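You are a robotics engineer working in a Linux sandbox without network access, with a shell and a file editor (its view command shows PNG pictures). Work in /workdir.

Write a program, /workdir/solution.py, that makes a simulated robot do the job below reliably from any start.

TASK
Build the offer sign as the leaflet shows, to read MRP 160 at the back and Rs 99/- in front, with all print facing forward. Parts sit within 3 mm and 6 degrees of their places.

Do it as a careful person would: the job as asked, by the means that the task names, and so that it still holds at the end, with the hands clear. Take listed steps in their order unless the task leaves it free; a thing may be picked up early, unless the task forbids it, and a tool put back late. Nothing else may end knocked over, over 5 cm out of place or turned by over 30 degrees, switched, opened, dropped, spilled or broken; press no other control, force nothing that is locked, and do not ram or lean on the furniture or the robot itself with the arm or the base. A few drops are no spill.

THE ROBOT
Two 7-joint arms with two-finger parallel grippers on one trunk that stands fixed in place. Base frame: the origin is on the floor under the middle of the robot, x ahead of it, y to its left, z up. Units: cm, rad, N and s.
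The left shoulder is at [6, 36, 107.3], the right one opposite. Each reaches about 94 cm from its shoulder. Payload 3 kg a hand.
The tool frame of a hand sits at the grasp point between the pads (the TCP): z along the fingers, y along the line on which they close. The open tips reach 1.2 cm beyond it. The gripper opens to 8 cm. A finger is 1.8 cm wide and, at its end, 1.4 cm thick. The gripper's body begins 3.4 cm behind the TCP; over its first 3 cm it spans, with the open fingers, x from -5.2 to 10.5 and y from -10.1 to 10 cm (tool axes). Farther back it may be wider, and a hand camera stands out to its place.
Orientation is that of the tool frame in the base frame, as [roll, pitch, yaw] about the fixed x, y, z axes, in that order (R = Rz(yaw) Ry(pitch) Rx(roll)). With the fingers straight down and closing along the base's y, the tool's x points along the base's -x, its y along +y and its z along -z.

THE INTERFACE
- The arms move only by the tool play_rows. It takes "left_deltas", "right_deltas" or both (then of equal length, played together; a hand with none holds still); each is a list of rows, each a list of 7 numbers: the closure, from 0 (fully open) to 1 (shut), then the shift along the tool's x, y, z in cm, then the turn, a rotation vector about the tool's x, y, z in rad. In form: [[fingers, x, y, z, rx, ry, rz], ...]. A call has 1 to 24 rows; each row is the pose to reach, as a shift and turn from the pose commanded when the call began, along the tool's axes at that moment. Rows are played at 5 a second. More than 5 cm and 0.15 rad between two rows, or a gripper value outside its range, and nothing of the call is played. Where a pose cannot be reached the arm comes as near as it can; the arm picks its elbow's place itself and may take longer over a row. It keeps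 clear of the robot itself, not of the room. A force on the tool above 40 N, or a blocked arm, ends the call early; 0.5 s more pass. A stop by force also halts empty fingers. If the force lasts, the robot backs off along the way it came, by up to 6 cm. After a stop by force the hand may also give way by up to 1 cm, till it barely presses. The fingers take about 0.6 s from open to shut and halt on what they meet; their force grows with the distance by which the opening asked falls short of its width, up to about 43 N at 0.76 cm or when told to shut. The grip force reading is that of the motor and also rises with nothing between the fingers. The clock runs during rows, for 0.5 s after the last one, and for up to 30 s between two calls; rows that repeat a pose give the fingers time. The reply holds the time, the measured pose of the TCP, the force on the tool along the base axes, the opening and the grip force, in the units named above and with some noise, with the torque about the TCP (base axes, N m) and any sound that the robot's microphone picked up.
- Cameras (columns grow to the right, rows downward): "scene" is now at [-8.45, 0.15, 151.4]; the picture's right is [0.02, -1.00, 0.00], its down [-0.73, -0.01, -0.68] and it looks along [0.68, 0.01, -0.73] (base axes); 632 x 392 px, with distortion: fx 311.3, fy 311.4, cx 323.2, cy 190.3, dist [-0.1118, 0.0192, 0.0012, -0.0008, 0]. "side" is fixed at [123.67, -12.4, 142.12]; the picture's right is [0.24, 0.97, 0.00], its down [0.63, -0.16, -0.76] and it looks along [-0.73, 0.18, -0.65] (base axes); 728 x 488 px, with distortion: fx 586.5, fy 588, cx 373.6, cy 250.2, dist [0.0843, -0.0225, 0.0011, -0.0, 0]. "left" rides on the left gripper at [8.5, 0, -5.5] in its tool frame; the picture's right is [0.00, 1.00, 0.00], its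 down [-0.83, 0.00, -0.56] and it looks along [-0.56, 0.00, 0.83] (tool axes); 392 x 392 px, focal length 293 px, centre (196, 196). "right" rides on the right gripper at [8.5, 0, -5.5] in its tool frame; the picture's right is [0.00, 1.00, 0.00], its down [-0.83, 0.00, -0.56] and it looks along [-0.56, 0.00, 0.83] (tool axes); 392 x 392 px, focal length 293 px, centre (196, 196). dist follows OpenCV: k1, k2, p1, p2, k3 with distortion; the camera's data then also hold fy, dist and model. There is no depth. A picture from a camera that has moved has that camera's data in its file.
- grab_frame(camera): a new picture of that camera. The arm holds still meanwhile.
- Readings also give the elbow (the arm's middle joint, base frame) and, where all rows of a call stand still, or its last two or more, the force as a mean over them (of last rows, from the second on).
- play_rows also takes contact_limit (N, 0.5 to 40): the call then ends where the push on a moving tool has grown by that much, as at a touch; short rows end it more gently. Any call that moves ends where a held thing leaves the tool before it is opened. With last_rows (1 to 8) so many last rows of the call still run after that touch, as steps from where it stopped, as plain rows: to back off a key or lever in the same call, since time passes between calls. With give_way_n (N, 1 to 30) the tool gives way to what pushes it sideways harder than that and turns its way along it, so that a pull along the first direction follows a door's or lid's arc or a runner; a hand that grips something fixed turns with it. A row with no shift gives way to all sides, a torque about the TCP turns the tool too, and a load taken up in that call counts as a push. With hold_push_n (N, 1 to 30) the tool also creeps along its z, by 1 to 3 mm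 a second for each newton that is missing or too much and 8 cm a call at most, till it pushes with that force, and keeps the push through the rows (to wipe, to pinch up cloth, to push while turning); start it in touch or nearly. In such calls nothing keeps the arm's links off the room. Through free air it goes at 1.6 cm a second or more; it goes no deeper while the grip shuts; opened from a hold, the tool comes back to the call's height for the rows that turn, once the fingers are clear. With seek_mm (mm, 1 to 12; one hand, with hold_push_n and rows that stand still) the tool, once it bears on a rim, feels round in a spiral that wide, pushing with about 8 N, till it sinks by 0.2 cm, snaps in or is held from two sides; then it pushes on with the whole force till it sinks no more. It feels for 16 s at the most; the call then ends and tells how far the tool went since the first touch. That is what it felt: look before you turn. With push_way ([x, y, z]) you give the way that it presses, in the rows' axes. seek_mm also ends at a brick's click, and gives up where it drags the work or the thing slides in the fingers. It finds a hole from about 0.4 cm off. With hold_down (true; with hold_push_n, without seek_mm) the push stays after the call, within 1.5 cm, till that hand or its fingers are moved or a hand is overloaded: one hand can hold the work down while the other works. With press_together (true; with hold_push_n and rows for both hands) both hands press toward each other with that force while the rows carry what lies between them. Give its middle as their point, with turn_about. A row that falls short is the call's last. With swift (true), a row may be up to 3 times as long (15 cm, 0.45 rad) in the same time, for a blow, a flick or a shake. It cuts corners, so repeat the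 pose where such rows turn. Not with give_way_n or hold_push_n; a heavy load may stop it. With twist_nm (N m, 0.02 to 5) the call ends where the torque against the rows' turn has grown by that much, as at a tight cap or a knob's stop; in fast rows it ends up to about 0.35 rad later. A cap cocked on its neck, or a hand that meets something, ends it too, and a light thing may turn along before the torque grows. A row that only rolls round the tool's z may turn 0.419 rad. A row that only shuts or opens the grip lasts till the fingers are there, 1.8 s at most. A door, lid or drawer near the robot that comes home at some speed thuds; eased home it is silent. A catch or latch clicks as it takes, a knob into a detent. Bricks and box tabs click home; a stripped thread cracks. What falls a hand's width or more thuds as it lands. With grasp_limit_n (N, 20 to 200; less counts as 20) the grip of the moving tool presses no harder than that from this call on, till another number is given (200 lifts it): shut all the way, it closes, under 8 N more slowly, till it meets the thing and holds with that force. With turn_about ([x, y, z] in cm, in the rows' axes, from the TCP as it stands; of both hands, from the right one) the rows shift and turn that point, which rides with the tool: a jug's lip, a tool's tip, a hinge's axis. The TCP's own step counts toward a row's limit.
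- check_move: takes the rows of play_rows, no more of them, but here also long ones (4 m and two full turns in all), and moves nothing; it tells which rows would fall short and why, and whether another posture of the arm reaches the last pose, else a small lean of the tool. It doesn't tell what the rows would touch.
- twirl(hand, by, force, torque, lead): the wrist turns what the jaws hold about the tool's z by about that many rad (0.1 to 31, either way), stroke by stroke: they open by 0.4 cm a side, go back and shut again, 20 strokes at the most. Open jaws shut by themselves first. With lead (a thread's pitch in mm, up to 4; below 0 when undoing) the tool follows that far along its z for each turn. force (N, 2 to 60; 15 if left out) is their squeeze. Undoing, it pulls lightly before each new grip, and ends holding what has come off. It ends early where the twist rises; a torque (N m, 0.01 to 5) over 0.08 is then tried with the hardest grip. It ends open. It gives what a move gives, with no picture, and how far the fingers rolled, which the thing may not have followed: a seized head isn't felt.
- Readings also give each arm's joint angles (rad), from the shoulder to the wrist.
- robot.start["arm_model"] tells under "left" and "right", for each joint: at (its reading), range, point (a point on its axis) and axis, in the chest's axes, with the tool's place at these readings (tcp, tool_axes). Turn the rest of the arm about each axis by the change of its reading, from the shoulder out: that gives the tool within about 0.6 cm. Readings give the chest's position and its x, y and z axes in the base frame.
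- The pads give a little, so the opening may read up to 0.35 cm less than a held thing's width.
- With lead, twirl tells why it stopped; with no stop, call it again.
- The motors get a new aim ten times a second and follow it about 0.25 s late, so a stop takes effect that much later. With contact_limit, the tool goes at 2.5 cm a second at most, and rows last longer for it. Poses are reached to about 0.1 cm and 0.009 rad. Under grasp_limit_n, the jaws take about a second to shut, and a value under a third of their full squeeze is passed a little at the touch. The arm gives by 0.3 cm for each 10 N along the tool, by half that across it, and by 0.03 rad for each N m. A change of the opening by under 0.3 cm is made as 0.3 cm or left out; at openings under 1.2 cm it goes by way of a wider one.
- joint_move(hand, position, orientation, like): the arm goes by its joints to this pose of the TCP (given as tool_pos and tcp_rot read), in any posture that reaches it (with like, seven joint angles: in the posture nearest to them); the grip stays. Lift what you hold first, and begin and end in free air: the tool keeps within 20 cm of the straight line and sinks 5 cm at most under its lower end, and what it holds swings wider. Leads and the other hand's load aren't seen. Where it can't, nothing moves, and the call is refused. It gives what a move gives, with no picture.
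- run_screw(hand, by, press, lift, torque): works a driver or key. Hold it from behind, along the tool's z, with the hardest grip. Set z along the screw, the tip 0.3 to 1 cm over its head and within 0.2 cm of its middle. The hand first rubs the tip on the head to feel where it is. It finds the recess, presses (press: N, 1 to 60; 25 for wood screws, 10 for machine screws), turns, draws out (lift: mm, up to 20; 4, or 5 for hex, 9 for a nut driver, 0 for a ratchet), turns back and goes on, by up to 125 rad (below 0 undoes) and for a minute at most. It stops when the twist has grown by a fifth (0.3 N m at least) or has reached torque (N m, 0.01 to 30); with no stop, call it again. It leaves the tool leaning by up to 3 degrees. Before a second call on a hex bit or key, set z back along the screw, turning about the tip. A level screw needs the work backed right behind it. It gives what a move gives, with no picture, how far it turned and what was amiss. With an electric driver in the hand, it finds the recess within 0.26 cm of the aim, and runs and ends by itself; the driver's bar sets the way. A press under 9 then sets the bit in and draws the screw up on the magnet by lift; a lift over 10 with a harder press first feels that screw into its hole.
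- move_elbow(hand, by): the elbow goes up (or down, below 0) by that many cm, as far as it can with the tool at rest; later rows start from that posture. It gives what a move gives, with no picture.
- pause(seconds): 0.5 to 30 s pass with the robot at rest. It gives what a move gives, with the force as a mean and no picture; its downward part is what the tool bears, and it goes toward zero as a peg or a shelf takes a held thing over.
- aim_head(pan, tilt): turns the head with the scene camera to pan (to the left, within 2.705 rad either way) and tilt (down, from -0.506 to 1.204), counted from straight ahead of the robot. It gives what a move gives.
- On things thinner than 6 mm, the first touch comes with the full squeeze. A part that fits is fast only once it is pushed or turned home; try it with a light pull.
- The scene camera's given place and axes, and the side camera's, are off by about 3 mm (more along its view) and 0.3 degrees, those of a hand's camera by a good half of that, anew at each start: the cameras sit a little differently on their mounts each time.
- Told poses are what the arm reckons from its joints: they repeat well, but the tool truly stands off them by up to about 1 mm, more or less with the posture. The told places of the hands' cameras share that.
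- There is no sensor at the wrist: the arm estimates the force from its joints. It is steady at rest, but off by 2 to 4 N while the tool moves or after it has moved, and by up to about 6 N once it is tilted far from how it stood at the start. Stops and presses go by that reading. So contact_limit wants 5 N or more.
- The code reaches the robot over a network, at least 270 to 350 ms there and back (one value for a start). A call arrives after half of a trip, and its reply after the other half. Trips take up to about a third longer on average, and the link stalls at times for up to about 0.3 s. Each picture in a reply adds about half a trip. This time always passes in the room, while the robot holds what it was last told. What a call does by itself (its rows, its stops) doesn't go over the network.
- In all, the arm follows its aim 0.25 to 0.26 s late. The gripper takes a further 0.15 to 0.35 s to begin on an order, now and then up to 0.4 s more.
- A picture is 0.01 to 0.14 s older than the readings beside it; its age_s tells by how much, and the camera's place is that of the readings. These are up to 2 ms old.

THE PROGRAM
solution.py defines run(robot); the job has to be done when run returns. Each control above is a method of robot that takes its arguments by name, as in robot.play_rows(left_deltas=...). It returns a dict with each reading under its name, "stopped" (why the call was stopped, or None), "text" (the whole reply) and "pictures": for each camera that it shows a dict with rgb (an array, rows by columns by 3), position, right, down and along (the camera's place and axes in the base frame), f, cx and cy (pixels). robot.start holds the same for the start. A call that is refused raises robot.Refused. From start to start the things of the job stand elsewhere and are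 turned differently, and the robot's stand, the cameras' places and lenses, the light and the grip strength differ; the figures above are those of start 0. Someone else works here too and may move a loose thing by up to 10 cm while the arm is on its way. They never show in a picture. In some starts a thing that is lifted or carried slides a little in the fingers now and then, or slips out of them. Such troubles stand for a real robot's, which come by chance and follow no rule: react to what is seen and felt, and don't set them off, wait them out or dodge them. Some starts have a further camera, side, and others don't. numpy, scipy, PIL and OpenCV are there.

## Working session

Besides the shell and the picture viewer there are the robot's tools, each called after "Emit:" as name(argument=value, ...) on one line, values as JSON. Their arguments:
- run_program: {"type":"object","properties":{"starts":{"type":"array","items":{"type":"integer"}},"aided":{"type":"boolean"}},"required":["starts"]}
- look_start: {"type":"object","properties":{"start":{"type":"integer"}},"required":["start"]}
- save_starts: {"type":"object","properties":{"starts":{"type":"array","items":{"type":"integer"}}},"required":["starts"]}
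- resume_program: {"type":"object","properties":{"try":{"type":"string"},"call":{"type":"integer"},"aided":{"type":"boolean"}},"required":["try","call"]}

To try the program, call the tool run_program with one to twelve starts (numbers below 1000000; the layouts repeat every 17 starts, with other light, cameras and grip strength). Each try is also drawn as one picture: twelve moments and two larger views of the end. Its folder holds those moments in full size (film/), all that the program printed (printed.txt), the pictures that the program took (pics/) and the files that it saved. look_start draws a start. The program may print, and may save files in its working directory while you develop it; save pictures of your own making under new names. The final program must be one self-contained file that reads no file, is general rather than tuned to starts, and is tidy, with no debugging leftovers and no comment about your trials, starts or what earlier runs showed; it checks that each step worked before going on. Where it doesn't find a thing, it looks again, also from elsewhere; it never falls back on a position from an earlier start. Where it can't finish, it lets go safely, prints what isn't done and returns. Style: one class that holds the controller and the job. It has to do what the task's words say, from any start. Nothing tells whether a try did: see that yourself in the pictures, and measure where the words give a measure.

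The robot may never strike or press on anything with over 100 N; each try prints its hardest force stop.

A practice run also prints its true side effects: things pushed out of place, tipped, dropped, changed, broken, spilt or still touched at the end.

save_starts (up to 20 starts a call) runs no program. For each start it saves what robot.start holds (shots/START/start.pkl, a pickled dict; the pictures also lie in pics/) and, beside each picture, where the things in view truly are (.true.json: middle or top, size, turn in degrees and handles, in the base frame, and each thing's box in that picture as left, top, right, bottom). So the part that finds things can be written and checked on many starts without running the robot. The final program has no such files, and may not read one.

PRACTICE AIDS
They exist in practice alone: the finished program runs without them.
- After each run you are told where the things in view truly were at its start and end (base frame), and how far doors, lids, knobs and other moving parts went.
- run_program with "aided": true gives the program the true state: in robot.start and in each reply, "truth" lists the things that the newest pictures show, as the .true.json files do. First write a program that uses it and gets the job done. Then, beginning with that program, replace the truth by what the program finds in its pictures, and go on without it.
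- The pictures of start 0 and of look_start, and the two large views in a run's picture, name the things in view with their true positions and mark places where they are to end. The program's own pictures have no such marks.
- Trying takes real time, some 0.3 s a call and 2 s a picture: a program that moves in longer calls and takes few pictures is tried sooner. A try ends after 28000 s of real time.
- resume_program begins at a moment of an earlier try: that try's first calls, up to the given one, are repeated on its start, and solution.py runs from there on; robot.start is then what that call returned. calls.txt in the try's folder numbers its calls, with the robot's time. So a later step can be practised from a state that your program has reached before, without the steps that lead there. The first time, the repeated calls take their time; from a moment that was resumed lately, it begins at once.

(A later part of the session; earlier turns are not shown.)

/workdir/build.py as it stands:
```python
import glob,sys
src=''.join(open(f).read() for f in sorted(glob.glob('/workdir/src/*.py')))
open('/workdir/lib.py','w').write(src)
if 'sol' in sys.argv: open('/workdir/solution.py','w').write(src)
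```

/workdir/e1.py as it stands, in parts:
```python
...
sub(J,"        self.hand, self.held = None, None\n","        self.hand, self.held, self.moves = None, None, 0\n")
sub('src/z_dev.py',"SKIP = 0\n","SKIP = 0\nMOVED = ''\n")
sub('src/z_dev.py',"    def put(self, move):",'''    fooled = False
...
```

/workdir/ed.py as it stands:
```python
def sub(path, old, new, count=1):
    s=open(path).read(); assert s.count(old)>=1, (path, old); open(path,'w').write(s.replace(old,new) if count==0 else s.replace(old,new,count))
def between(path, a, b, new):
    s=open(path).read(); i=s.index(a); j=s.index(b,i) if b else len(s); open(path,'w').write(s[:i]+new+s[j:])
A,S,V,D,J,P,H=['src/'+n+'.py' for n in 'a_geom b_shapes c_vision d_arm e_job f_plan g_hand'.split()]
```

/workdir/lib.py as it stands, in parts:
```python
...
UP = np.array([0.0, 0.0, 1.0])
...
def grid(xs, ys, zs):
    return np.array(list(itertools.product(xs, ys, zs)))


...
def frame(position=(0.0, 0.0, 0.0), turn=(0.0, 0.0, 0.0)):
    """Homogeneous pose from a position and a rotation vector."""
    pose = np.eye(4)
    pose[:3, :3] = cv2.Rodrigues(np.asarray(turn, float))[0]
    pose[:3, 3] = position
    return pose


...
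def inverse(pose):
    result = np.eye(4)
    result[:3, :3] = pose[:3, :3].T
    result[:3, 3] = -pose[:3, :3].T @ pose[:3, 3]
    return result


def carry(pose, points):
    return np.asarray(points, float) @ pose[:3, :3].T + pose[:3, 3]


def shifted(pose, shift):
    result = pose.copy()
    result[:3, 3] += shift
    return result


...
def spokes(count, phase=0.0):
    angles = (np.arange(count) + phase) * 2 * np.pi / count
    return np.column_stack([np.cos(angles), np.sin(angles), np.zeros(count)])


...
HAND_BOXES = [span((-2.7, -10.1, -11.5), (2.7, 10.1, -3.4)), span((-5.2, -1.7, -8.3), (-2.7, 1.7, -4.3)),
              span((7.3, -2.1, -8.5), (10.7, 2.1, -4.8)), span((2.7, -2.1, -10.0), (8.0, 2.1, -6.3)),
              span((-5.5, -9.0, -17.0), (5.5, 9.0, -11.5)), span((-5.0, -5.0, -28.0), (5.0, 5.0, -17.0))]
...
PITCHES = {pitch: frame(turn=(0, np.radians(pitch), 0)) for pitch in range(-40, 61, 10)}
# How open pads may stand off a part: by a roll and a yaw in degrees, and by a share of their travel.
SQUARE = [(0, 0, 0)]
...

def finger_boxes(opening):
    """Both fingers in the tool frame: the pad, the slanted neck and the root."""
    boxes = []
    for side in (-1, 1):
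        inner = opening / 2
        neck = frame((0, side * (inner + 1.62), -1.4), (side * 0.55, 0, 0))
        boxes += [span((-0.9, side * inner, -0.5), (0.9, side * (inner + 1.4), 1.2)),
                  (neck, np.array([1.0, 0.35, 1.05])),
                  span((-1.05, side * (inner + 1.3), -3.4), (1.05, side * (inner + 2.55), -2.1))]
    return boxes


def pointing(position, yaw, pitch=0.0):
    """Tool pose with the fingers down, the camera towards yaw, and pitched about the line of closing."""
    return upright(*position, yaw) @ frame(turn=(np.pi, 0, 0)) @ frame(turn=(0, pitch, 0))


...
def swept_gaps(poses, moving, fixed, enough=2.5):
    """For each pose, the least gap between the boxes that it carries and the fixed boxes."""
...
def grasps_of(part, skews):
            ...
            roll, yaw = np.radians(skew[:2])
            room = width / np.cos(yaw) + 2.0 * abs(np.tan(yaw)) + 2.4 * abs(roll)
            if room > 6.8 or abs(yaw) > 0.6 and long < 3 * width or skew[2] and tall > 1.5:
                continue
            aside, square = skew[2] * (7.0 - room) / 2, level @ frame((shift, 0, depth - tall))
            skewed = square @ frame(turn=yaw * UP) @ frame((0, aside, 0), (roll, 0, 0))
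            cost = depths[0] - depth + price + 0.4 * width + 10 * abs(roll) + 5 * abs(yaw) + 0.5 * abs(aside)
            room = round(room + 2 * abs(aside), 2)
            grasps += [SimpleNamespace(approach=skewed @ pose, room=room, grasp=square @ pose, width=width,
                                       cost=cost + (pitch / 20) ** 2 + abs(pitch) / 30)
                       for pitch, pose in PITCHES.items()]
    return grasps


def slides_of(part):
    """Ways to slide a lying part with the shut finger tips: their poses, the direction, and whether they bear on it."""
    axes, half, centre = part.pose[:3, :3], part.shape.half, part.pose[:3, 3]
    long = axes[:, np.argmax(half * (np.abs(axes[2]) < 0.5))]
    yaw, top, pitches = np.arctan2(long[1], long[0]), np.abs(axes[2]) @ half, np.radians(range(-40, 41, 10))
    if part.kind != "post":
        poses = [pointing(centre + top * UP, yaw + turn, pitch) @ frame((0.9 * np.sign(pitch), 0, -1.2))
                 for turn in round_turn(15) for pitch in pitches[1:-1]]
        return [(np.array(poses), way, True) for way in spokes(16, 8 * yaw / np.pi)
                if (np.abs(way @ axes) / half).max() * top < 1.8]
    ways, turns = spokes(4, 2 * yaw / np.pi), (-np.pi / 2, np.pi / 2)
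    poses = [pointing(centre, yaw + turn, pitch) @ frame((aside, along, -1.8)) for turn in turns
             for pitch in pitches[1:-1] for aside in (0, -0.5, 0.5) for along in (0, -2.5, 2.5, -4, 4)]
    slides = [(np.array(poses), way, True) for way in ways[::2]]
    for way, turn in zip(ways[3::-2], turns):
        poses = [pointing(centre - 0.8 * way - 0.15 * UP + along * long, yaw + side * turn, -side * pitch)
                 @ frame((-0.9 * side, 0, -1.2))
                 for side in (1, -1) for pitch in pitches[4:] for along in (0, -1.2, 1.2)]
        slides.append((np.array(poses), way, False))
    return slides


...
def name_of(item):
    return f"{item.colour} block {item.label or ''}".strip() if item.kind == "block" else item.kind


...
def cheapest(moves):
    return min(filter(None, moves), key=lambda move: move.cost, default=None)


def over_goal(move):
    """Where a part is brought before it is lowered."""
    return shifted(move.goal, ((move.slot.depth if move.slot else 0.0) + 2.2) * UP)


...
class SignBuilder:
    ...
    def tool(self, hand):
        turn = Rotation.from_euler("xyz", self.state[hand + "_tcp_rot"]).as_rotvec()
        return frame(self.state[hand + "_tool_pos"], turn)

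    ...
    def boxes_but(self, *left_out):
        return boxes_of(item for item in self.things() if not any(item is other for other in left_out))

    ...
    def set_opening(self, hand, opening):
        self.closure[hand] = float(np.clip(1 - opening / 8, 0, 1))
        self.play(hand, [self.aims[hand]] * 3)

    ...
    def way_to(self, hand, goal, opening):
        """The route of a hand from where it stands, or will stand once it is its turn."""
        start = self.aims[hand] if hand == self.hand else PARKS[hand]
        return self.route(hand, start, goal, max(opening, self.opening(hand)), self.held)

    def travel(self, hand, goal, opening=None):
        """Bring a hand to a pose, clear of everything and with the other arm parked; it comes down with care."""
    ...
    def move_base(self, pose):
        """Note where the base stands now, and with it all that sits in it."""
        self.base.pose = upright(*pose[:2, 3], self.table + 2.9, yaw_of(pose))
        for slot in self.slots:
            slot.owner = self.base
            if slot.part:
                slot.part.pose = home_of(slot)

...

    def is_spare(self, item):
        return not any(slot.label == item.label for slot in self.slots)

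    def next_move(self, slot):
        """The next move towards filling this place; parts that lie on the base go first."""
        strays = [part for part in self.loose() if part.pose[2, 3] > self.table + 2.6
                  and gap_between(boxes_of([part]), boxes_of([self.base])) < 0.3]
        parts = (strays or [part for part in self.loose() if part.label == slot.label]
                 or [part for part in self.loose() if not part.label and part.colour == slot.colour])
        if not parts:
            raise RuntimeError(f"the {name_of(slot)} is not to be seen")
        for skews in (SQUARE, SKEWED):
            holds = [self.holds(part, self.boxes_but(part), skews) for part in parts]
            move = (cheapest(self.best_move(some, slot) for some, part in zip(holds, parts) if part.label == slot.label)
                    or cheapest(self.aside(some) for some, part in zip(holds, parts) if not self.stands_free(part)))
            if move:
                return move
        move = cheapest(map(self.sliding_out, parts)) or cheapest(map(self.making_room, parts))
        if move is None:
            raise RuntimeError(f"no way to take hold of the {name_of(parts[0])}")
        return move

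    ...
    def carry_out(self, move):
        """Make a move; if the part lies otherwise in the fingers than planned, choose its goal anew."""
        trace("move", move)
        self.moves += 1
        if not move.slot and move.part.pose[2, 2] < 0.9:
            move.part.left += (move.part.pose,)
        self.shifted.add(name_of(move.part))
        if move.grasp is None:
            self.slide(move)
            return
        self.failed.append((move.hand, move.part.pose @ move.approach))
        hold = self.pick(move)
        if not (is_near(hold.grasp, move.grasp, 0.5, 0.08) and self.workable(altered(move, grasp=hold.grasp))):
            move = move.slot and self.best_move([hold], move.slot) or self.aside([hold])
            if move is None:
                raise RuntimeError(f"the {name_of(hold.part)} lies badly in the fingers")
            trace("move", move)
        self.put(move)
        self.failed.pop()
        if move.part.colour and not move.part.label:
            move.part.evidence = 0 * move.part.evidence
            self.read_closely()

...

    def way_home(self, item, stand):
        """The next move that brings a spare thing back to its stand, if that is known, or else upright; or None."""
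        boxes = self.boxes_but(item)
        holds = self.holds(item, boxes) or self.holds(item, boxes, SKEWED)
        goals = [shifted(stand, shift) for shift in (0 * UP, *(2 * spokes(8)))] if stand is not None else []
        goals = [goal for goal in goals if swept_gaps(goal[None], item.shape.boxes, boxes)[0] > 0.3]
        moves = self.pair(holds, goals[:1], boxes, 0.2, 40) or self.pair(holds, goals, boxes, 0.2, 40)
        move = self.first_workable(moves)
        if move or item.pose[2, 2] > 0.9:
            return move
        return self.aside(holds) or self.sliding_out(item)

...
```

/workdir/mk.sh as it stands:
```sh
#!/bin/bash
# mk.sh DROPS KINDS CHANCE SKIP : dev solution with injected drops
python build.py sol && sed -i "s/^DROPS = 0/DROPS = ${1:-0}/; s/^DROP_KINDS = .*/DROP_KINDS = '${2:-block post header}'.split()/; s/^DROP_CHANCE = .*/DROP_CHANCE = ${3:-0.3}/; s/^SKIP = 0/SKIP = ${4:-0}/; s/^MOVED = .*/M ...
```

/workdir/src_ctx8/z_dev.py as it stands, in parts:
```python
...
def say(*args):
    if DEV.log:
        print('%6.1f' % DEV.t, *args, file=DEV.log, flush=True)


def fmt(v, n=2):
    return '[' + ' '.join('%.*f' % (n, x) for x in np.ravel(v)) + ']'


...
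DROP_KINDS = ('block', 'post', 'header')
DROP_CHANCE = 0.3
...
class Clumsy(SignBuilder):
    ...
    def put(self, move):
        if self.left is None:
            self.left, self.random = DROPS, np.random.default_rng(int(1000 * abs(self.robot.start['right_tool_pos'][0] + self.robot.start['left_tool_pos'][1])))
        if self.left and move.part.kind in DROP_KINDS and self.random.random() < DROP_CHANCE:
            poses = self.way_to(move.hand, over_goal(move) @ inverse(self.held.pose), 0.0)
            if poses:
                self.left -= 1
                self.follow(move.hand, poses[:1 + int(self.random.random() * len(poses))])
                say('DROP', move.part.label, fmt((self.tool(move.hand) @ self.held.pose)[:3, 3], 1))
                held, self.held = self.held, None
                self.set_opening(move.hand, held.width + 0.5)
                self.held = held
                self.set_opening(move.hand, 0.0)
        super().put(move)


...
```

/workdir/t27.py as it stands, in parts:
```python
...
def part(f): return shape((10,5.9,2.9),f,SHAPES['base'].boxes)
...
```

View /workdir/v/a.png

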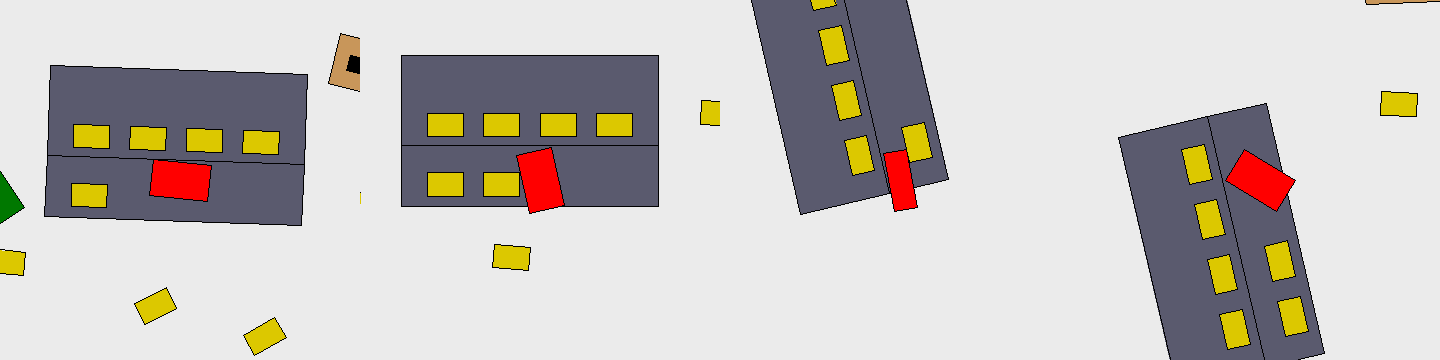

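```bash
cd /workdir && python - <<'E'
from ed import *
between(D,'# How open pads may stand off a part','\n\ndef finger_boxes','''# How open pads may stand off a part: by a roll and a yaw in degrees, by a share of their travel, and by so many cm
# along the tool's x and z, which leaves them only a corner or an edge to pinch.
SQUARE = [(0, 0, 0, 0, 0)]
SKEWED = [*itertools.product((-20, -10, 0, 10, 20), (-20, 0, 20), [0], [0], [0]),
          *itertools.product([0], (-60, -45, -30, -15, 15, 30, 45, 60), [0], [0], [0]),
          *itertools.product([0], (-45, -30, -15, 0, 15, 30, 45), (-1, -0.5, 0.5, 1), [0], [0])]
PINCHED = [(*skew, x, z) for skew in ((0, 0, 0), (-15, 0, 0), (15, 0, 0), (0, -20, 0), (0, 20, 0))
           for x in (-0.7, 0, 0.7) for z in (0, -0.3, -0.6) if x or z]
PAD = grid(np.linspace(-0.75, 0.75, 6), [0], np.linspace(-0.35, 1.05, 6))
''')
between(D,"            grasps += [SimpleNamespace(approach=skewed","\n\ndef slides_of",'''            for pitch, pose in PITCHES.items():
                pose = pose @ frame((skew[3], 0, skew[4])) if any(skew[3:]) else pose
                share = (np.abs(carry(square @ pose, PAD)) < half).all(1).mean() if any(skew[3:]) else 1.0
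                if share > 0.24:
                    grasps.append(SimpleNamespace(approach=skewed @ pose, room=room, grasp=square @ pose, width=width,
                                                  cost=cost + (pitch / 20) ** 2 + abs(pitch) / 30 + 2 / share - 2))
    return grasps
''')
sub(D,'''        poses = [pointing(centre + top * UP, yaw + turn, pitch) @ frame((0.9 * np.sign(pitch), 0, -1.2))
                 for turn in round_turn(15) for pitch in pitches[1:-1]]
''','''        poses = [pointing(centre + top * UP + aside, yaw + turn, pitch) @ frame((0.9 * np.sign(pitch), 0, -1.2))
                 for turn in round_turn(15) for pitch in pitches for aside in (0, *0.7 * spokes(4, 2 * yaw / np.pi))]
''')
sub(P,'''        for skews in (SQUARE, SKEWED):
            holds = [''','''        for skews in (SQUARE, SKEWED, PINCHED):
            holds = [''')
E
python build.py; (timeout 570 python mcb.py "[0,3,11,21,30,36,37,50,54,55,59,72,113,121,129]" x d > o1.txt &  timeout 570 python mcb.py "[150,174,182,190,192,199,205,210,245,249,250,259,260,281,284,289]" x d > o2.txt; wait); cut -c1-230 o1.txt; echo; cut -c1-230 o2.txt
```

```text
BAD 0 L0 k6 at[2.0 -3.1 1.1] up[0.37 -0.47 0.80]  FAIL t8
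ok  3 L3 k5 at[0.4 -2.7 -0.0] up[-0.00 1.00 -0.00]  *block:l10/w4.6/c23.8r3 9:l0/w1.8/c3.8 t9
ok  11 L11 k6 at[0.8 -3.8 -0.0] up[-0.00 -1.00 -0.00]  *9:r10/w2.8/c24.6r4 *9:r30/w2.8/c21.6r0 9:r0/w1.8/c3.8 t11
BAD 21 L4 k5 at[-2.4 -3.4 1.0] up[0.29 -0.67 0.68]  FAIL t4
ok  30 L13 k5 at[-2.8 -4.2 0.6] up[0.48 -0.00 0.88]  9:l23/w2.4/c12.2 t10
ok  36 L2 k7 at[5.9 -4.2 0.6] up[0.46 0.00 0.89]  */-:r8/w2.4/c28.8r0 /-:r0/w1.8/c3.8 t8
BAD 37 L3 k7 at[6.3 -3.3 1.0] up[0.36 -0.55 0.75]  FAIL t7
BAD 50 L16 k6 at[2.2 -3.2 0.6] up[0.00 -0.59 0.81]  */-:r0/w1.8/c0.7r0 FAIL t9
BAD 54 L3 k7 at[6.6 -3.2 0.6] up[0.00 -0.59 0.81]  FAIL t4
ok  55 L4 k5 at[-1.5 -4.2 0.3] up[-0.86 -0.00 0.51]  *9:r13/w2.4/c26.5r0 9:r0/w1.8/c3.8 t20
BAD 59 L8 k7 at[6.1 -3.2 0.9] up[0.33 -0.55 0.77]  FAIL t13
BAD 72 L4 k5 at[-2.9 -4.0 0.7] up[0.45 -0.08 0.89]  FAIL t7
ok  113 L11 k5 at[-2.2 -3.4 0.6] up[-0.00 -0.67 0.74]  *9:r39/w3.7/c30.3r4 9:l0/w1.8/c4.2 t15
BAD 121 L2 k6 at[2.2 -3.2 0.6] up[-0.00 -0.59 0.80]  FAIL t5
BAD 129 L10 k7 at[6.3 -3.6 1.0] up[0.25 -0.67 0.70]  FAIL t7
[((1, 'flat', True), 2), ((1, 'tilt', False), 9), ((1, 'tilt', True), 4)]

BAD 150 L14 k7 at[6.2 -3.2 0.9] up[0.33 -0.56 0.76]  FAIL t8
BAD 174 L4 k7 at[6.6 -3.2 0.6] up[-0.00 -0.59 0.81]  *5:l0/w1.8/c1.6r0 FAIL t7
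ok  182 L12 k5 at[-9.2 -2.2 0.5] up[1.00 -0.00 -0.00]  *9:r10/w1.8/c21.1r2 9:l0/w1.8/c4.4 t8
ok  190 L3 k5 at[-3.0 -3.8 1.2] up[-0.56 -0.72 0.41]  *9:r0/w2.8/c1.1r0 *9:r49/w5.2/c26.5r1 9:r0/w1.8/c3.8 t29
BAD 192 L5 k5 at[-2.6 -3.2 1.0] up[0.35 -0.55 0.76]  *9:r0/w1.8/c0.7r0 FAIL t18
ok  199 L12 k7 at[6.1 -4.2 0.6] up[0.54 0.00 0.84]  /-:l15/w2.6/c12.9 t13
BAD 205 L1 k7 at[6.1 -3.3 1.0] up[0.30 -0.55 0.78]  *8:r0/w1.8/c1.7r0 FAIL t30
ok  210 L6 k5 at[-2.7 -4.2 0.6] up[0.57 0.00 0.82]  *9:l17/w2.6/c16.4r0 9:l0/w1.8/c3.8 t21
BAD 245 L7 k6 at[2.1 -3.5 0.8] up[-0.00 -0.80 0.60]  */-:r0/w1.8/c0.8r0 FAIL t12
BAD 249 L11 k6 at[1.6 -3.2 1.0] up[0.30 -0.50 0.81]  */-:r0/w2.8/c1.3r0 FAIL t16
BAD 250 L12 k7 at[5.9 -4.1 0.6] up[0.46 -0.00 0.89]  FAIL t6
BAD 259 L4 k7 at[6.1 -3.2 0.9] up[0.33 -0.55 0.76]  FAIL t10
ok  260 L5 k6 at[1.7 -4.2 0.6] up[0.63 0.00 0.78]  *9:l14/w2.6/c16.6r0 9:l0/w1.8/c3.8 t15
BAD 281 L9 k6 at[1.9 -3.2 1.1] up[0.34 -0.48 0.81]  FAIL t13
ok  284 L12 k6 at[4.3 -4.1 -0.0] up[0.00 -1.00 -0.00]  *9:r10/w5.6/c25.9r4 *9:r30/w2.8/c23.3r0 9:r0/w1.8/c4.0 t14
BAD 289 L0 k6 at[1.7 -3.2 1.0] up[0.32 -0.56 0.76]  FAIL t12
[((1, 'flat', True), 2), ((1, 'tilt', False), 10), ((1, 'tilt', True), 4)]
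```

```bash
cd /workdir && python - <<'E'
from ed import *
between(D,'PINCHED = [','PAD = ','''PINCHED = [*itertools.product([0], [0], [0], (-0.8, -0.4, 0, 0.4, 0.8), (-0.2, -0.45, -0.65))]
''')
sub(P,'''    def is_spare(self, item):''','''    def undoing(self, part):
        """A move that takes the last seated part out again, if one has fallen where these shut it in; or None."""
        seated = [slot.part for slot in self.slots[::-1] if slot.part]
        for other in seated if self.holds(part, self.boxes_but(part, *seated), SQUARE + SKEWED) else ():
            move = self.aside(self.holds(other, self.boxes_but(other), SQUARE + PINCHED))
            if move:
                return move
        return None

    def is_spare(self, item):''')
sub(P,'''        move = cheapest(map(self.sliding_out, parts)) or cheapest(map(self.making_room, parts))
''','''        move = (cheapest(map(self.sliding_out, parts)) or cheapest(map(self.undoing, strays))
                or cheapest(map(self.making_room, parts)))
''')
between(H,'''        for slot in self.slots:
            for _ in range(8):''','''    def way_home''','''        tries = Counter()
        while not all(slot.part for slot in self.slots):
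            index, slot = next((index, slot) for index, slot in enumerate(self.slots) if not slot.part)
            tries[index] += 1
            if tries[index] > 8:
                raise RuntimeError(f"the {name_of(slot)} does not get to its place")
            self.carry_out(self.next_move(slot))

''')
sub(H,'''        self.shifted.add(name_of(move.part))
''','''        self.shifted.add(name_of(move.part))
        for slot in self.slots:
            slot.part = None if slot.part is move.part else slot.part
''')
E
python build.py; (timeout 570 python mcb.py "[0,3,11,21,30,36,37,50,54,55,59,72,113,121,129]" x d > o1.txt &  timeout 570 python mcb.py "[150,174,182,190,192,199,205,210,245,249,250,259,260,281,284,289]" x d > o2.txt; wait); cut -c1-270 o1.txt; echo; cut -c1-270 o2.txt
```

```text
ok  0 L0 k6 at[2.0 -3.1 1.1] up[0.37 -0.47 0.80]  *0:r0/w1.8/c0.7r0 *6:r0/w1.8/c0.7r0 *1:r0/w1.8/c0.7r0 *9:r0/w1.8/c2.1r0 *9:l36/w2.8/c16.4r0 1:l0/w1.8/c0.7 6:r0/w1.8/c1.1 0:r0/w1.8/c0.7 9:r0/w1.8/c3.8 9:r0/w1.8/c4.1 t51
ok  3 L3 k5 at[0.4 -2.7 -0.0] up[-0.00 1.00 -0.00]  *block:l10/w4.6/c23.9r3 9:l0/w1.8/c3.8 t9
ok  11 L11 k6 at[0.8 -3.8 -0.0] up[-0.00 -1.00 -0.00]  *9:r10/w2.8/c24.8r4 *9:r30/w2.8/c21.6r0 9:r0/w1.8/c3.8 t11
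ok  21 L4 k5 at[-2.4 -3.4 1.0] up[0.29 -0.67 0.68]  *Rs:r0/w2.8/c6.9r0 *9:l18/w2.8/c15.1r0 Rs:r0/w2.8/c2.9 9:l0/w1.8/c4.2 t13
ok  30 L13 k5 at[-2.8 -4.2 0.6] up[0.48 -0.00 0.88]  *0:r0/w1.8/c0.7r0 *6:r0/w1.8/c0.7r0 *1:r0/w1.8/c0.7r0 *9:r21/w1.8/c17.1r0 1:r0/w1.8/c0.7 6:r0/w1.8/c0.7 0:r0/w1.8/c0.7 9:l0/w1.8/c4.2 t24
ok  36 L2 k7 at[5.9 -4.2 0.6] up[0.46 0.00 0.89]  *0:r0/w1.8/c0.7r0 */-:r3/w1.8/c16.5r0 0:r0/w1.8/c0.7 /-:r0/w1.8/c3.8 t10
ok  37 L3 k7 at[6.3 -3.3 1.0] up[0.36 -0.55 0.75]  *0:r0/w1.8/c0.7r0 *6:r0/w1.8/c0.7r0 *9:r0/w1.8/c2.1r0 */-:l18/w3.4/c16.2r0 6:l0/w1.8/c0.7 0:l0/w1.8/c1.1 *9:r0/w2.8/c7.3r0 9:r0/w1.8/c3.8 /-:r0/w1.8/c4.1 t44
ok  50 L16 k6 at[2.2 -3.2 0.6] up[0.00 -0.59 0.81]  *0:r0/w1.8/c0.7r0 *6:r0/w1.8/c0.7r0 *1:r0/w1.8/c0.7r0 *9:r0/w1.8/c2.1r0 *9:l14/w2.8/c14.4r0 1:l0/w1.8/c0.7 6:r0/w1.8/c1.1 0:r0/w1.8/c0.7 9:r0/w1.8/c3.8 9:r0/w1.8/c4.0 t29
ok  54 L3 k7 at[6.6 -3.2 0.6] up[0.00 -0.59 0.81]  *0:r0/w1.8/c0.7r0 *6:r0/w1.8/c0.7r0 *9:r0/w1.8/c2.1r0 */-:l14/w2.8/c14.4r0 6:l0/w1.8/c0.7 0:l0/w1.8/c1.1 *9:r0/w2.8/c7.3r0 9:r0/w1.8/c3.8 /-:r0/w1.8/c4.1 t28
ok  55 L4 k5 at[-1.5 -4.2 0.3] up[-0.86 -0.00 0.51]  *Rs:r0/w2.8/c2.8r0 *9:l11/w5.4/c23.7r1 Rs:r0/w2.8/c2.9 *9:r0/w2.8/c6.9r0 9:r0/w1.8/c3.8 t30
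ok  59 L8 k7 at[6.1 -3.2 0.9] up[0.33 -0.55 0.77]  *0:r0/w1.8/c0.7r0 *6:r0/w1.8/c0.7r0 *9:r0/w1.8/c2.1r0 */-:l17/w3.4/c16.4r0 6:l0/w1.8/c0.7 0:r0/w1.8/c1.1 9:r0/w1.8/c3.8 /-:r0/w1.8/c4.1 t56
ok  72 L4 k5 at[-2.9 -4.0 0.7] up[0.45 -0.08 0.89]  *0:r0/w1.8/c0.7r0 *6:r0/w1.8/c0.7r0 *1:r0/w1.8/c0.7r0 *9:r30/w7.0/c18.2r0 1:r0/w1.8/c0.7 6:r0/w1.8/c0.8 0:r0/w1.8/c0.7 9:l0/w1.8/c4.2 t47
ok  113 L11 k5 at[-2.2 -3.4 0.6] up[-0.00 -0.67 0.74]  *Rs:r0/w2.8/c6.9r0 *9:l8/w2.8/c14.1r0 Rs:l10/w2.8/c2.2 9:l0/w1.8/c3.8 t9
ok  121 L2 k6 at[2.2 -3.2 0.6] up[-0.00 -0.59 0.80]  *0:r0/w1.8/c0.7r0 *6:r0/w1.8/c0.7r0 *1:r0/w1.8/c0.7r0 *9:r0/w1.8/c2.1r0 *9:l13/w2.8/c14.3r0 1:r0/w1.8/c1.1 6:r0/w1.8/c0.7 0:r0/w1.8/c0.7 9:r0/w1.8/c3.8 9:r0/w1.8/c4.1 t40
ok  129 L10 k7 at[6.3 -3.6 1.0] up[0.25 -0.67 0.70]  *0:r0/w1.8/c0.7r0 *6:r0/w1.8/c0.7r0 *9:r0/w1.8/c2.1r0 */-:l9/w3.2/c15.8r0 6:r0/w1.8/c1.1 0:r0/w1.8/c0.7 9:r0/w1.8/c3.8 /-:l0/w1.8/c4.2 t39
[((1, 'flat', True), 2), ((1, 'tilt', True), 13)]

ok  150 L14 k7 at[6.2 -3.2 0.9] up[0.33 -0.56 0.76]  *0:r0/w1.8/c0.7r0 *6:r0/w1.8/c0.7r0 *9:r0/w1.8/c2.1r0 */-:l17/w3.4/c16.5r0 6:r0/w1.8/c1.1 0:r0/w1.8/c0.7 9:r0/w1.8/c3.8 /-:r0/w1.8/c4.5 t43
ok  174 L4 k7 at[6.6 -3.2 0.6] up[-0.00 -0.59 0.81]  *0:r0/w1.8/c0.7r0 *6:r0/w1.8/c0.7r0 *9:r0/w1.8/c2.1r0 */-:l14/w2.8/c14.4r0 6:r0/w1.8/c1.2 0:r0/w1.8/c0.7 9:r0/w1.8/c3.8 /-:l0/w1.8/c4.2 t22
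ok  182 L12 k5 at[-9.2 -2.2 0.5] up[1.00 -0.00 -0.00]  *9:r20/w1.8/c26.9r0 9:l0/w1.8/c4.4 t3
ok  190 L3 k5 at[-3.0 -3.8 1.2] up[-0.56 -0.72 0.41]  *9:r24/w4.6/c38.2r1 9:r0/w1.8/c3.8 t17
ok  192 L5 k5 at[-2.6 -3.2 1.0] up[0.35 -0.55 0.76]  *Rs:r0/w2.8/c6.6r0 *9:l25/w7.0/c15.6r0 Rs:l0/w2.8/c2.0 9:l0/w1.8/c3.8 t15
ok  199 L12 k7 at[6.1 -4.2 0.6] up[0.54 0.00 0.84]  *0:r0/w1.8/c0.7r0 */-:r17/w1.8/c15.1r0 0:r0/w1.8/c0.7 /-:r0/w1.8/c4.5 t9
ok  205 L1 k7 at[6.1 -3.3 1.0] up[0.30 -0.55 0.78]  *0:r0/w1.8/c0.7r0 *6:r0/w1.8/c0.7r0 *9:r0/w1.8/c2.2r0 */-:r23/w2.8/c15.2r0 6:r0/w1.8/c0.7 0:r0/w1.8/c0.7 9:r0/w1.8/c3.8 */-:r0/w2.8/c8.0r0 /-:r0/w1.8/c4.1 t41
ok  210 L6 k5 at[-2.7 -4.2 0.6] up[0.57 0.00 0.82]  *0:r0/w1.8/c0.7r0 *6:r0/w1.8/c0.7r0 *1:r0/w1.8/c0.7r0 *9:r16/w1.8/c15.0r0 1:r0/w1.8/c0.7 6:r0/w1.8/c0.7 0:r0/w1.8/c0.7 9:l0/w1.8/c4.3 t29
ok  245 L7 k6 at[2.1 -3.5 0.8] up[-0.00 -0.80 0.60]  *0:r0/w1.8/c0.7r0 *6:r0/w1.8/c0.7r0 *9:r6/w4.1/c31.2r4 6:r0/w1.8/c0.7 0:r0/w1.8/c0.7 *9:r30/w2.8/c21.6r0 9:r0/w1.8/c3.8 t23
ok  249 L11 k6 at[1.6 -3.2 1.0] up[0.30 -0.50 0.81]  *0:r0/w1.8/c0.7r0 *6:r0/w1.8/c0.7r0 *1:r0/w1.8/c0.7r0 *9:r0/w1.8/c2.1r0 *9:l25/w2.8/c15.3r0 1:l0/w1.8/c0.7 6:l0/w1.8/c0.9 0:r0/w1.8/c1.1 9:r0/w1.8/c3.8 9:l0/w1.8/c4.2 t34
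ok  250 L12 k7 at[5.9 -4.1 0.6] up[0.46 -0.00 0.89]  *0:r0/w1.8/c0.7r0 */-:l3/w1.8/c16.9r0 0:r0/w1.8/c1.1 /-:r0/w1.8/c3.8 t11
ok  259 L4 k7 at[6.1 -3.2 0.9] up[0.33 -0.55 0.76]  *0:r0/w1.8/c0.7r0 *6:r0/w1.8/c0.7r0 *9:r0/w1.8/c2.1r0 */-:r75/w2.8/c24.7r4 6:r0/w1.8/c0.8 0:r0/w1.8/c0.7 9:r0/w1.8/c3.8 */-:r30/w2.8/c21.6r0 /-:r0/w1.8/c3.8 t57
ok  260 L5 k6 at[1.7 -4.2 0.6] up[0.63 0.00 0.78]  *0:r0/w1.8/c0.7r0 *6:r0/w1.8/c0.7r0 *9:r11/w1.8/c14.6r0 6:r0/w1.8/c0.7 0:r0/w1.8/c0.7 9:r0/w1.8/c3.9 t22
ok  281 L9 k6 at[1.9 -3.2 1.1] up[0.34 -0.48 0.81]  *0:r0/w1.8/c0.7r0 *6:r0/w1.8/c0.7r0 *1:r0/w1.8/c0.7r0 *9:r0/w1.8/c2.2r0 *9:l28/w2.8/c15.6r0 1:l0/w1.8/c0.7 6:l0/w1.8/c0.7 0:l0/w1.8/c0.7 9:l0/w1.8/c3.8 9:r0/w1.8/c4.2 t70
ok  284 L12 k6 at[4.3 -4.1 -0.0] up[0.00 -1.00 -0.00]  SLIDE3/c1.1r4 *9:l10/w4.6/c22.5r4 *9:l30/w2.8/c21.6r0 9:l0/w1.8/c3.8 t70
ok  289 L0 k6 at[1.7 -3.2 1.0] up[0.32 -0.56 0.76]  *0:r0/w1.8/c0.7r0 *6:r0/w1.8/c0.7r0 *1:r0/w1.8/c0.7r0 *9:r0/w1.8/c2.1r0 *9:r17/w3.4/c16.6r0 1:r0/w1.8/c0.7 6:r0/w1.8/c0.7 0:r0/w1.8/c0.7 9:r0/w1.8/c3.8 9:r0/w1.8/c4.1 t50
[((1, 'flat', True), 2), ((1, 'tilt', True), 14)]
```

```bash
cd /workdir && python - <<'E'
from ed import *
sub('src/z_dev.py','''        if self.left and move.part.kind in DROP_KINDS and''','''        if self.left and 'front' in DROP_KINDS and any(move.slot is s for s in self.slots[4:8]) and self.random.random() < DROP_CHANCE:
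            r = self.random
            goal = over_goal(move) @ frame((r.normal() * 0.25, 0.3 + r.normal() * 0.2, 0.7 + r.random()), (-r.uniform(0.15, 0.4), r.normal() * 0.2, r.normal() * 0.05)) @ inverse(self.held.pose)
            for _ in range(8):
                if swept_gaps(goal[None], HAND_BOXES + finger_boxes(self.held.width + 0.5), self.boxes_but(move.part))[0] > 0.2:
                    break
                goal = shifted(goal, 0.5 * UP)
            if self.way_to(move.hand, goal, 0.0):
                self.left -= 1
                self.travel(move.hand, goal)
                say('DROP', move.part.label, fmt((self.tool(move.hand) @ self.held.pose)[:3, 3], 1))
                held, self.held = self.held, None
                self.set_opening(move.hand, held.width + 0.5)
                self.held = held
                self.set_opening(move.hand, 0.0)
        if self.left and move.part.kind in DROP_KINDS and''')
E
./mk.sh 3 front 0.6; cat st.py sm2.sh lg.sh
```

```text
import re,sys,glob,numpy as np
for f in [f for p in sys.argv[1:] for f in sorted(glob.glob('runs/%s*/log.txt'%p))]:
    L=open(f).read().splitlines(); s=''
    for l in L:
        t=l.split()[0]
        if ' blocked ' in l: s+=' B'+t
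        m=re.search(r'inserted \[(.*?)\]',l)
        if m and float(m.group(1).split()[2])>0.75: s+=' I'+t
        m=re.search(r'hold (\S*) q\[(.*?)\] moved \[(.*?)\]\[(.*?)\]',l)
        if m and (np.linalg.norm(np.array(m.group(3).split(),float))>.25 or np.linalg.norm(np.array(m.group(4).split(),float))>2.5 or not m.group(2)): s+=' H'+t
        if 'SETBACK' in l: s+='\n    '+re.sub(' +',' ',l)[:110]
        if 'passed its limit' in l: s+=' F'+t
    q=[float(m.group(1)) for m in (re.search(r'(?:confirm|sits) .*?q\[([\d.]+)\]',l) for l in L) if m]
    print(f[5:-8],'end',L[-1].split()[0],'moves',sum('MOVE' in l for l in L),'minq %.2f'%min(q),s)
#!/bin/bash
for d in runs/$1*; do echo "== $d $(grep -c MOVE $d/log.txt) moves"; grep -E 'SETBACK|DROP|ODD|TRUE|END' $d/log.txt | sed -E 's/ +/ /g; s/ err .*//; s/<-.*\///' | cut -c1-${2:-100} | uniq -f2; done
#!/bin/bash
# lg.sh RUN t0 t1 : detailed log between two times
awk -v a=$2 -v b=$3 '$1>=a && $1<=b' runs/$1*/log.txt | grep -vE ' cand ' | sed -E "s/'push_way[^}]*//; s/ +/ /g; s/q\[[-0-9. ]{25,}\] e-?[0-9]+//; s/stopped in row/STOP/; s/\{'contact_limit': ([0-9]+)\}/c\1/; s/the force on the tool changed.*/touch/; s/ \. play//; s/ \. picture/ pic/" | cut -c1-${4:-150}
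```

Emit:
run_program(starts=[80,120,121,122,123,124], aided=true)

```text
start 80: the program ran to its end; ended at 1545 s after 855 calls; force stops 0; side effects: none; picture: runs/035_start80/film.png
truly, at the start (base frame, cm): sign base middle [53.7, -7.5, 76.9], turned 103.0 degrees; red word block middle [65.1, -2.2, 76.3], turned 137.0 degrees; white one block middle [53.3, 7.0, 76.3], turned 75.0 degrees; white six block middle [69.4, -10.6, 76.3], turned 163.0 degrees; white zero block middle [31.5, -17.0, 76.3], turned 91.0 degrees; green word block middle [42.8, -0.2, 76.3], turned -78.0 degrees; yellow nine block middle [76.4, -4.7, 76.3], turned -50.0 degrees; yellow nine block middle [32.2, -12.6, 76.3], turned 154.0 degrees; yellow stroke block middle [74.6, -13.8, 76.3], turned 136.0 degrees; sign post middle [66.7, 13.3, 79.3], turned -88.0 degrees; sign post middle [71.5, 13.5, 79.3], turned -88.0 degrees; sign header middle [35.7, 10.0, 77.1], turned -109.0 degrees; sign leaflet middle [50.0, 33.4, 87.3], turned -4.0 degrees; post holder middle [69.1, 13.4, 75.5], turned 92.0 degrees; yellow five block middle [67.5, 3.5, 76.3], turned -2.0 degrees; soap middle [87.0, -11.0, 75.3], turned 3.0 degrees
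truly, at the end (base frame, cm): sign base middle [53.4, -7.5, 76.9], turned 103.0 degrees; red word block middle [54.4, -14.0, 80.9], turned 103.0 degrees; white one block middle [53.4, -9.7, 80.9], turned 103.0 degrees; white six block middle [52.5, -5.5, 80.9], turned 103.0 degrees; white zero block middle [51.5, -1.1, 80.9], turned 103.0 degrees; green word block middle [58.9, -13.0, 77.1], turned 103.0 degrees; yellow nine block middle [57.9, -8.7, 77.1], turned 103.0 degrees; yellow nine block middle [56.9, -4.4, 77.1], turned 103.0 degrees; yellow stroke block middle [55.9, -0.1, 77.1], turned 103.0 degrees; sign post middle [50.8, -15.3, 81.5], turned 162.0 degrees; sign post middle [47.7, -1.6, 81.5], turned -18.0 degrees; sign header middle [49.3, -8.4, 87.6], turned 103.0 degrees; sign leaflet middle [50.0, 33.4, 87.3], turned -4.0 degrees
Setback: the part slipped out of the fingers.
Setback: the part slipped out of the fingers.
Setback: the part slipped out of the fingers.
Setback: the part slipped out of the fingers.
Setback: the part slipped out of the fingers.
The sign is built.

start 120: the program ran to its end; ended at 1984 s after 1064 calls; force stops 0; side effects: none; picture: runs/035_start120/film.png
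truly, at the start (base frame, cm): sign base middle [50.2, 6.0, 76.9], turned -107.0 degrees; red word block middle [68.4, -4.6, 76.3], turned 8.0 degrees; white one block middle [62.4, -2.6, 76.3], turned -42.0 degrees; white six block middle [76.2, -15.7, 76.3], turned 146.0 degrees; white zero block middle [63.5, -9.1, 76.3], turned -80.0 degrees; green word block middle [54.1, -13.4, 76.3], turned -28.0 degrees; yellow nine block middle [43.2, -11.4, 76.3], turned -132.0 degrees; yellow nine block middle [32.4, -12.4, 76.3], turned 73.0 degrees; yellow stroke block middle [41.0, -16.9, 76.3], turned -19.0 degrees; sign post middle [64.4, 15.0, 79.3], turned -82.0 degrees; sign post middle [69.2, 15.6, 79.3], turned -82.0 degrees; sign header middle [34.6, 9.6, 77.1], turned 65.0 degrees; sign leaflet middle [52.9, 34.6, 87.3], turned 10.0 degrees; post holder middle [66.8, 15.3, 75.5], turned 98.0 degrees; yellow five block middle [67.5, 3.5, 76.3], turned -2.0 degrees; white eight block middle [38.2, -3.5, 76.3], turned -4.0 degrees
truly, at the end (base frame, cm): sign base middle [50.2, 6.0, 76.9], turned -107.0 degrees; red word block middle [52.6, 12.2, 80.9], turned -107.0 degrees; white one block middle [51.3, 8.0, 80.9], turned -107.0 degrees; white six block middle [50.0, 3.8, 80.9], turned -107.0 degrees; white zero block middle [48.7, -0.4, 80.9], turned -107.0 degrees; green word block middle [48.3, 13.5, 77.1], turned -107.0 degrees; yellow nine block middle [46.9, 9.4, 77.1], turned -107.0 degrees; yellow nine block middle [45.6, 5.2, 77.1], turned -107.0 degrees; yellow stroke block middle [44.2, 1.0, 77.1], turned -108.0 degrees; sign post middle [56.4, 11.4, 81.5], turned 89.0 degrees; sign post middle [52.2, -1.9, 81.5], turned 164.0 degrees;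 sign header middle [54.2, 4.8, 87.6], turned -108.0 degrees; sign leaflet middle [52.9, 34.6, 87.3], turned 10.0 degrees
Setback: the part slipped out of the fingers.
Setback: the green block is not where it should be.
Setback: the part slipped out of the fingers.
Setback: the right arm was stopped: stopped in row 3 (right hand): the force on the tool changed by as much as was asked; the commanded pose now lies on the row's line, as far along as the tool got.
Setback: the part slipped out of the fingers.
The sign is built.

start 121: the program ran to its end; ended at 1748 s after 947 calls; force stops 0; side effects: none; picture: runs/035_start121/film.png
truly, at the start (base frame, cm): sign base middle [63.6, 7.9, 76.9], turned 1.0 degrees; red word block middle [84.2, 9.5, 76.3], turned 166.0 degrees; white one block middle [62.5, -0.8, 76.3], turned 178.0 degrees; white six block middle [73.4, -4.8, 76.3], turned 122.0 degrees; white zero block middle [48.6, 8.2, 76.3], turned -89.0 degrees; green word block middle [44.6, 16.7, 76.3], turned -177.0 degrees; yellow nine block middle [65.3, -9.1, 76.3], turned 151.0 degrees; yellow nine block middle [48.1, -2.7, 76.3], turned 144.0 degrees; yellow stroke block middle [87.1, 20.6, 76.3], turned 56.0 degrees; sign post middle [76.8, 18.0, 79.3], turned -89.0 degrees; sign post middle [81.6, 18.1, 79.3], turned -89.0 degrees; sign header middle [60.3, 18.2, 77.1], turned -2.0 degrees; sign leaflet middle [66.1, 35.6, 87.3], turned 5.0 degrees; post holder middle [79.2, 18.1, 75.5], turned 91.0 degrees; white eight block middle [48.2, 1.5, 76.3], turned -4.0 degrees; yellow five block middle [77.5, 8.5, 76.3], turned -2.0 degrees
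truly, at the end (base frame, cm): sign base middle [63.6, 7.9, 76.9], turned 1.0 degrees; red word block middle [56.9, 8.2, 80.9], turned 2.0 degrees; white one block middle [61.3, 8.3, 80.9], turned 2.0 degrees; white six block middle [65.7, 8.4, 80.9], turned 2.0 degrees; white zero block middle [70.1, 8.5, 80.9], turned 1.0 degrees; green word block middle [57.1, 3.6, 77.1], turned -1.0 degrees; yellow nine block middle [61.5, 3.7, 77.1], turned 2.0 degrees; yellow nine block middle [65.9, 3.8, 77.1], turned 2.0 degrees; yellow stroke block middle [70.3, 3.9, 77.1], turned 1.0 degrees; sign post middle [56.5, 12.0, 81.5], turned 69.0 degrees; sign post middle [70.4, 12.3, 81.5], turned 151.0 degrees; sign header middle [63.4, 12.2, 87.6], turned 2.0 degrees; sign leaflet middle [66.1, 35.6, 87.3], turned 5.0 degrees
Setback: the part slipped out of the fingers.
Setback: the part slipped out of the fingers.
Setback: the part slipped out of the fingers.
Setback: the part slipped out of the fingers.
Setback: the part slipped out of the fingers.
The sign is built.

start 122: the program ran to its end; ended at 867 s after 504 calls; force stops 0; side effects: none; picture: runs/035_start122/film.png
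truly, at the start (base frame, cm): sign base middle [61.4, 10.6, 76.9], turned -2.0 degrees; red word block middle [62.9, -7.6, 76.3], turned -163.0 degrees; white one block middle [54.9, -3.5, 76.3], turned -71.0 degrees; white six block middle [62.8, 20.6, 76.3], turned 127.0 degrees; white zero block middle [83.1, -10.1, 76.3], turned 151.0 degrees; green word block middle [42.0, -2.7, 76.3], turned 80.0 degrees; yellow nine block middle [73.0, -10.3, 76.3], turned -95.0 degrees; yellow nine block middle [59.8, -1.9, 76.3], turned -155.0 degrees; yellow stroke block middle [68.3, -4.3, 76.3], turned -150.0 degrees; sign post middle [75.4, 16.9, 79.3], turned -103.0 degrees; sign post middle [80.1, 15.8, 79.3], turned -103.0 degrees; sign header middle [43.0, 13.4, 77.1], turned -56.0 degrees; sign leaflet middle [66.0, 38.0, 87.3], turned -2.0 degrees; post holder middle [77.8, 16.4, 75.5], turned 77.0 degrees; yellow five block middle [77.5, 8.5, 76.3], turned -2.0 degrees; white eight block middle [48.2, 1.5, 76.3], turned -4.0 degrees
truly, at the end (base frame, cm): sign base middle [61.3, 10.6, 76.9], turned -2.0 degrees; red word block middle [54.8, 11.4, 80.9], turned -2.0 degrees; white one block middle [59.2, 11.2, 80.9], turned -2.0 degrees; white six block middle [63.5, 11.0, 80.9], turned -2.0 degrees; white zero block middle [67.9, 10.8, 80.9], turned -2.0 degrees; green word block middle [54.6, 6.8, 77.1], turned -2.0 degrees; yellow nine block middle [63.4, 6.4, 77.1], turned -2.0 degrees; yellow nine block middle [59.0, 6.6, 77.1], turned -1.0 degrees; yellow stroke block middle [67.8, 6.3, 77.1], turned -2.0 degrees; sign post middle [54.5, 15.1, 81.5], turned -170.0 degrees; sign post middle [68.5, 14.6, 81.5], turned 174.0 degrees; sign header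 middle [61.5, 14.9, 87.6], turned -2.0 degrees; sign leaflet middle [66.0, 38.0, 87.3], turned -2.0 degrees
Setback: the part slipped out of the fingers.
Setback: the part slipped out of the fingers.
The sign is built.

start 123: the program ran to its end; ended at 1183 s after 593 calls; force stops 0; side effects: sign block4 on the floor; picture: runs/035_start123/film.png
truly, at the start (base frame, cm): sign base middle [63.6, 2.4, 76.9], turned -2.0 degrees; red word block middle [48.0, 1.3, 76.3], turned 107.0 degrees; white one block middle [41.4, -3.0, 76.3], turned 143.0 degrees; white six block middle [83.6, -4.0, 76.3], turned 47.0 degrees; white zero block middle [61.3, -11.1, 76.3], turned 101.0 degrees; green word block middle [55.4, -13.3, 76.3], turned 145.0 degrees; yellow nine block middle [67.8, -11.3, 76.3], turned 42.0 degrees; yellow nine block middle [44.1, 19.0, 76.3], turned 162.0 degrees; yellow stroke block middle [87.6, 16.9, 76.3], turned -129.0 degrees; sign post middle [69.6, 18.1, 79.3], turned -95.0 degrees; sign post middle [74.4, 17.7, 79.3], turned -95.0 degrees; sign header middle [52.0, 13.3, 77.1], turned 6.0 degrees; sign leaflet middle [68.8, 32.7, 87.3], turned -3.0 degrees; post holder middle [72.0, 17.9, 75.5], turned 85.0 degrees; white eight block middle [48.2, -3.5, 76.3], turned -4.0 degrees; yellow five block middle [77.5, 3.5, 76.3], turned -2.0 degrees
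truly, at the end (base frame, cm): sign base middle [63.5, 2.1, 76.9], turned -2.0 degrees; red word block middle [56.9, 2.9, 80.9], turned -3.0 degrees; white one block middle [61.2, 2.7, 80.9], turned -3.0 degrees; white six block middle [65.7, 2.5, 80.9], turned -2.0 degrees; white zero block middle [70.1, 2.4, 80.9], turned -2.0 degrees; green word block middle [62.3, -95.5, 0.9], turned -114.0 degrees; yellow nine block middle [67.8, -11.3, 76.3], turned 42.0 degrees; yellow nine block middle [44.1, 19.0, 76.3], turned 162.0 degrees; yellow stroke block middle [87.6, 16.9, 76.3], turned -129.0 degrees; sign post middle [69.6, 18.1, 79.3], turned -95.0 degrees; sign post middle [74.4, 17.7, 79.3], turned -95.0 degrees; sign header middle [52.0, 13.3, 77.1], turned 6.0 degrees; sign leaflet middle [68.8, 32.7, 87.3], turned -3.0 degrees
Setback: the part slipped out of the fingers.
Setback: the part slipped out of the fingers.
Setback: the part slipped out of the fingers.
Setback: the green block Rs is not to be seen.
Setback: the green block Rs is not to be seen.
Setback: the green block Rs is not to be seen.
Setback: the green block Rs is not to be seen.
Setback: the green block Rs is not to be seen.
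Setback: the green block Rs is not to be seen.
Not in place: green block Rs, yellow block 9, yellow block 9, yellow block /-, post, post, header.

start 124: the program ran to its end; ended at 1470 s after 776 calls; force stops 0; side effects: none; picture: runs/035_start124/film.png
truly, at the start (base frame, cm): sign base middle [62.5, 5.9, 76.9], turned -5.0 degrees; red word block middle [50.3, -6.6, 76.3], turned -102.0 degrees; white one block middle [43.8, 9.8, 76.3], turned 11.0 degrees; white six block middle [72.2, -9.9, 76.3], turned -59.0 degrees; white zero block middle [41.1, -6.5, 76.3], turned 75.0 degrees; green word block middle [72.7, -4.0, 76.3], turned 1.0 degrees; yellow nine block middle [75.9, 3.4, 76.3], turned -73.0 degrees; yellow nine block middle [60.2, -8.2, 76.3], turned 102.0 degrees; yellow stroke block middle [82.8, 4.5, 76.3], turned -92.0 degrees; sign post middle [74.0, 16.9, 79.3], turned -93.0 degrees; sign post middle [78.8, 16.6, 79.3], turned -93.0 degrees; sign header middle [52.7, 17.4, 77.1], turned -5.0 degrees; sign leaflet middle [67.2, 31.6, 87.3], turned 0.0 degrees; post holder middle [76.4, 16.8, 75.5], turned 87.0 degrees; white eight block middle [48.2, 1.5, 76.3], turned -4.0 degrees; yellow five block middle [77.5, 8.5, 76.3], turned -2.0 degrees
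truly, at the end (base frame, cm): sign base middle [62.5, 5.8, 76.9], turned -6.0 degrees; red word block middle [55.9, 6.9, 80.9], turned -6.0 degrees; white one block middle [60.4, 6.6, 80.9], turned -6.0 degrees; white six block middle [64.7, 6.1, 80.9], turned -6.0 degrees; white zero block middle [69.1, 5.7, 80.9], turned -6.0 degrees; green word block middle [55.5, 2.4, 77.1], turned -6.0 degrees; yellow nine block middle [59.9, 2.0, 77.1], turned -6.0 degrees; yellow nine block middle [64.3, 1.5, 77.1], turned -6.0 degrees; yellow stroke block middle [68.6, 1.1, 77.1], turned -6.0 degrees; sign post middle [56.0, 10.8, 81.5], turned 24.0 degrees; sign post middle [69.9, 9.4, 81.5], turned 42.0 degrees; sign header middle [62.9, 10.2, 87.6], turned -6.0 degrees; sign leaflet middle [67.2, 31.6, 87.3], turned 0.0 degrees
Setback: the part slipped out of the fingers.
Setback: the green block Rs is not where it should be.
Setback: the part slipped out of the fingers.
Setback: the part slipped out of the fingers.
The sign is built.
```

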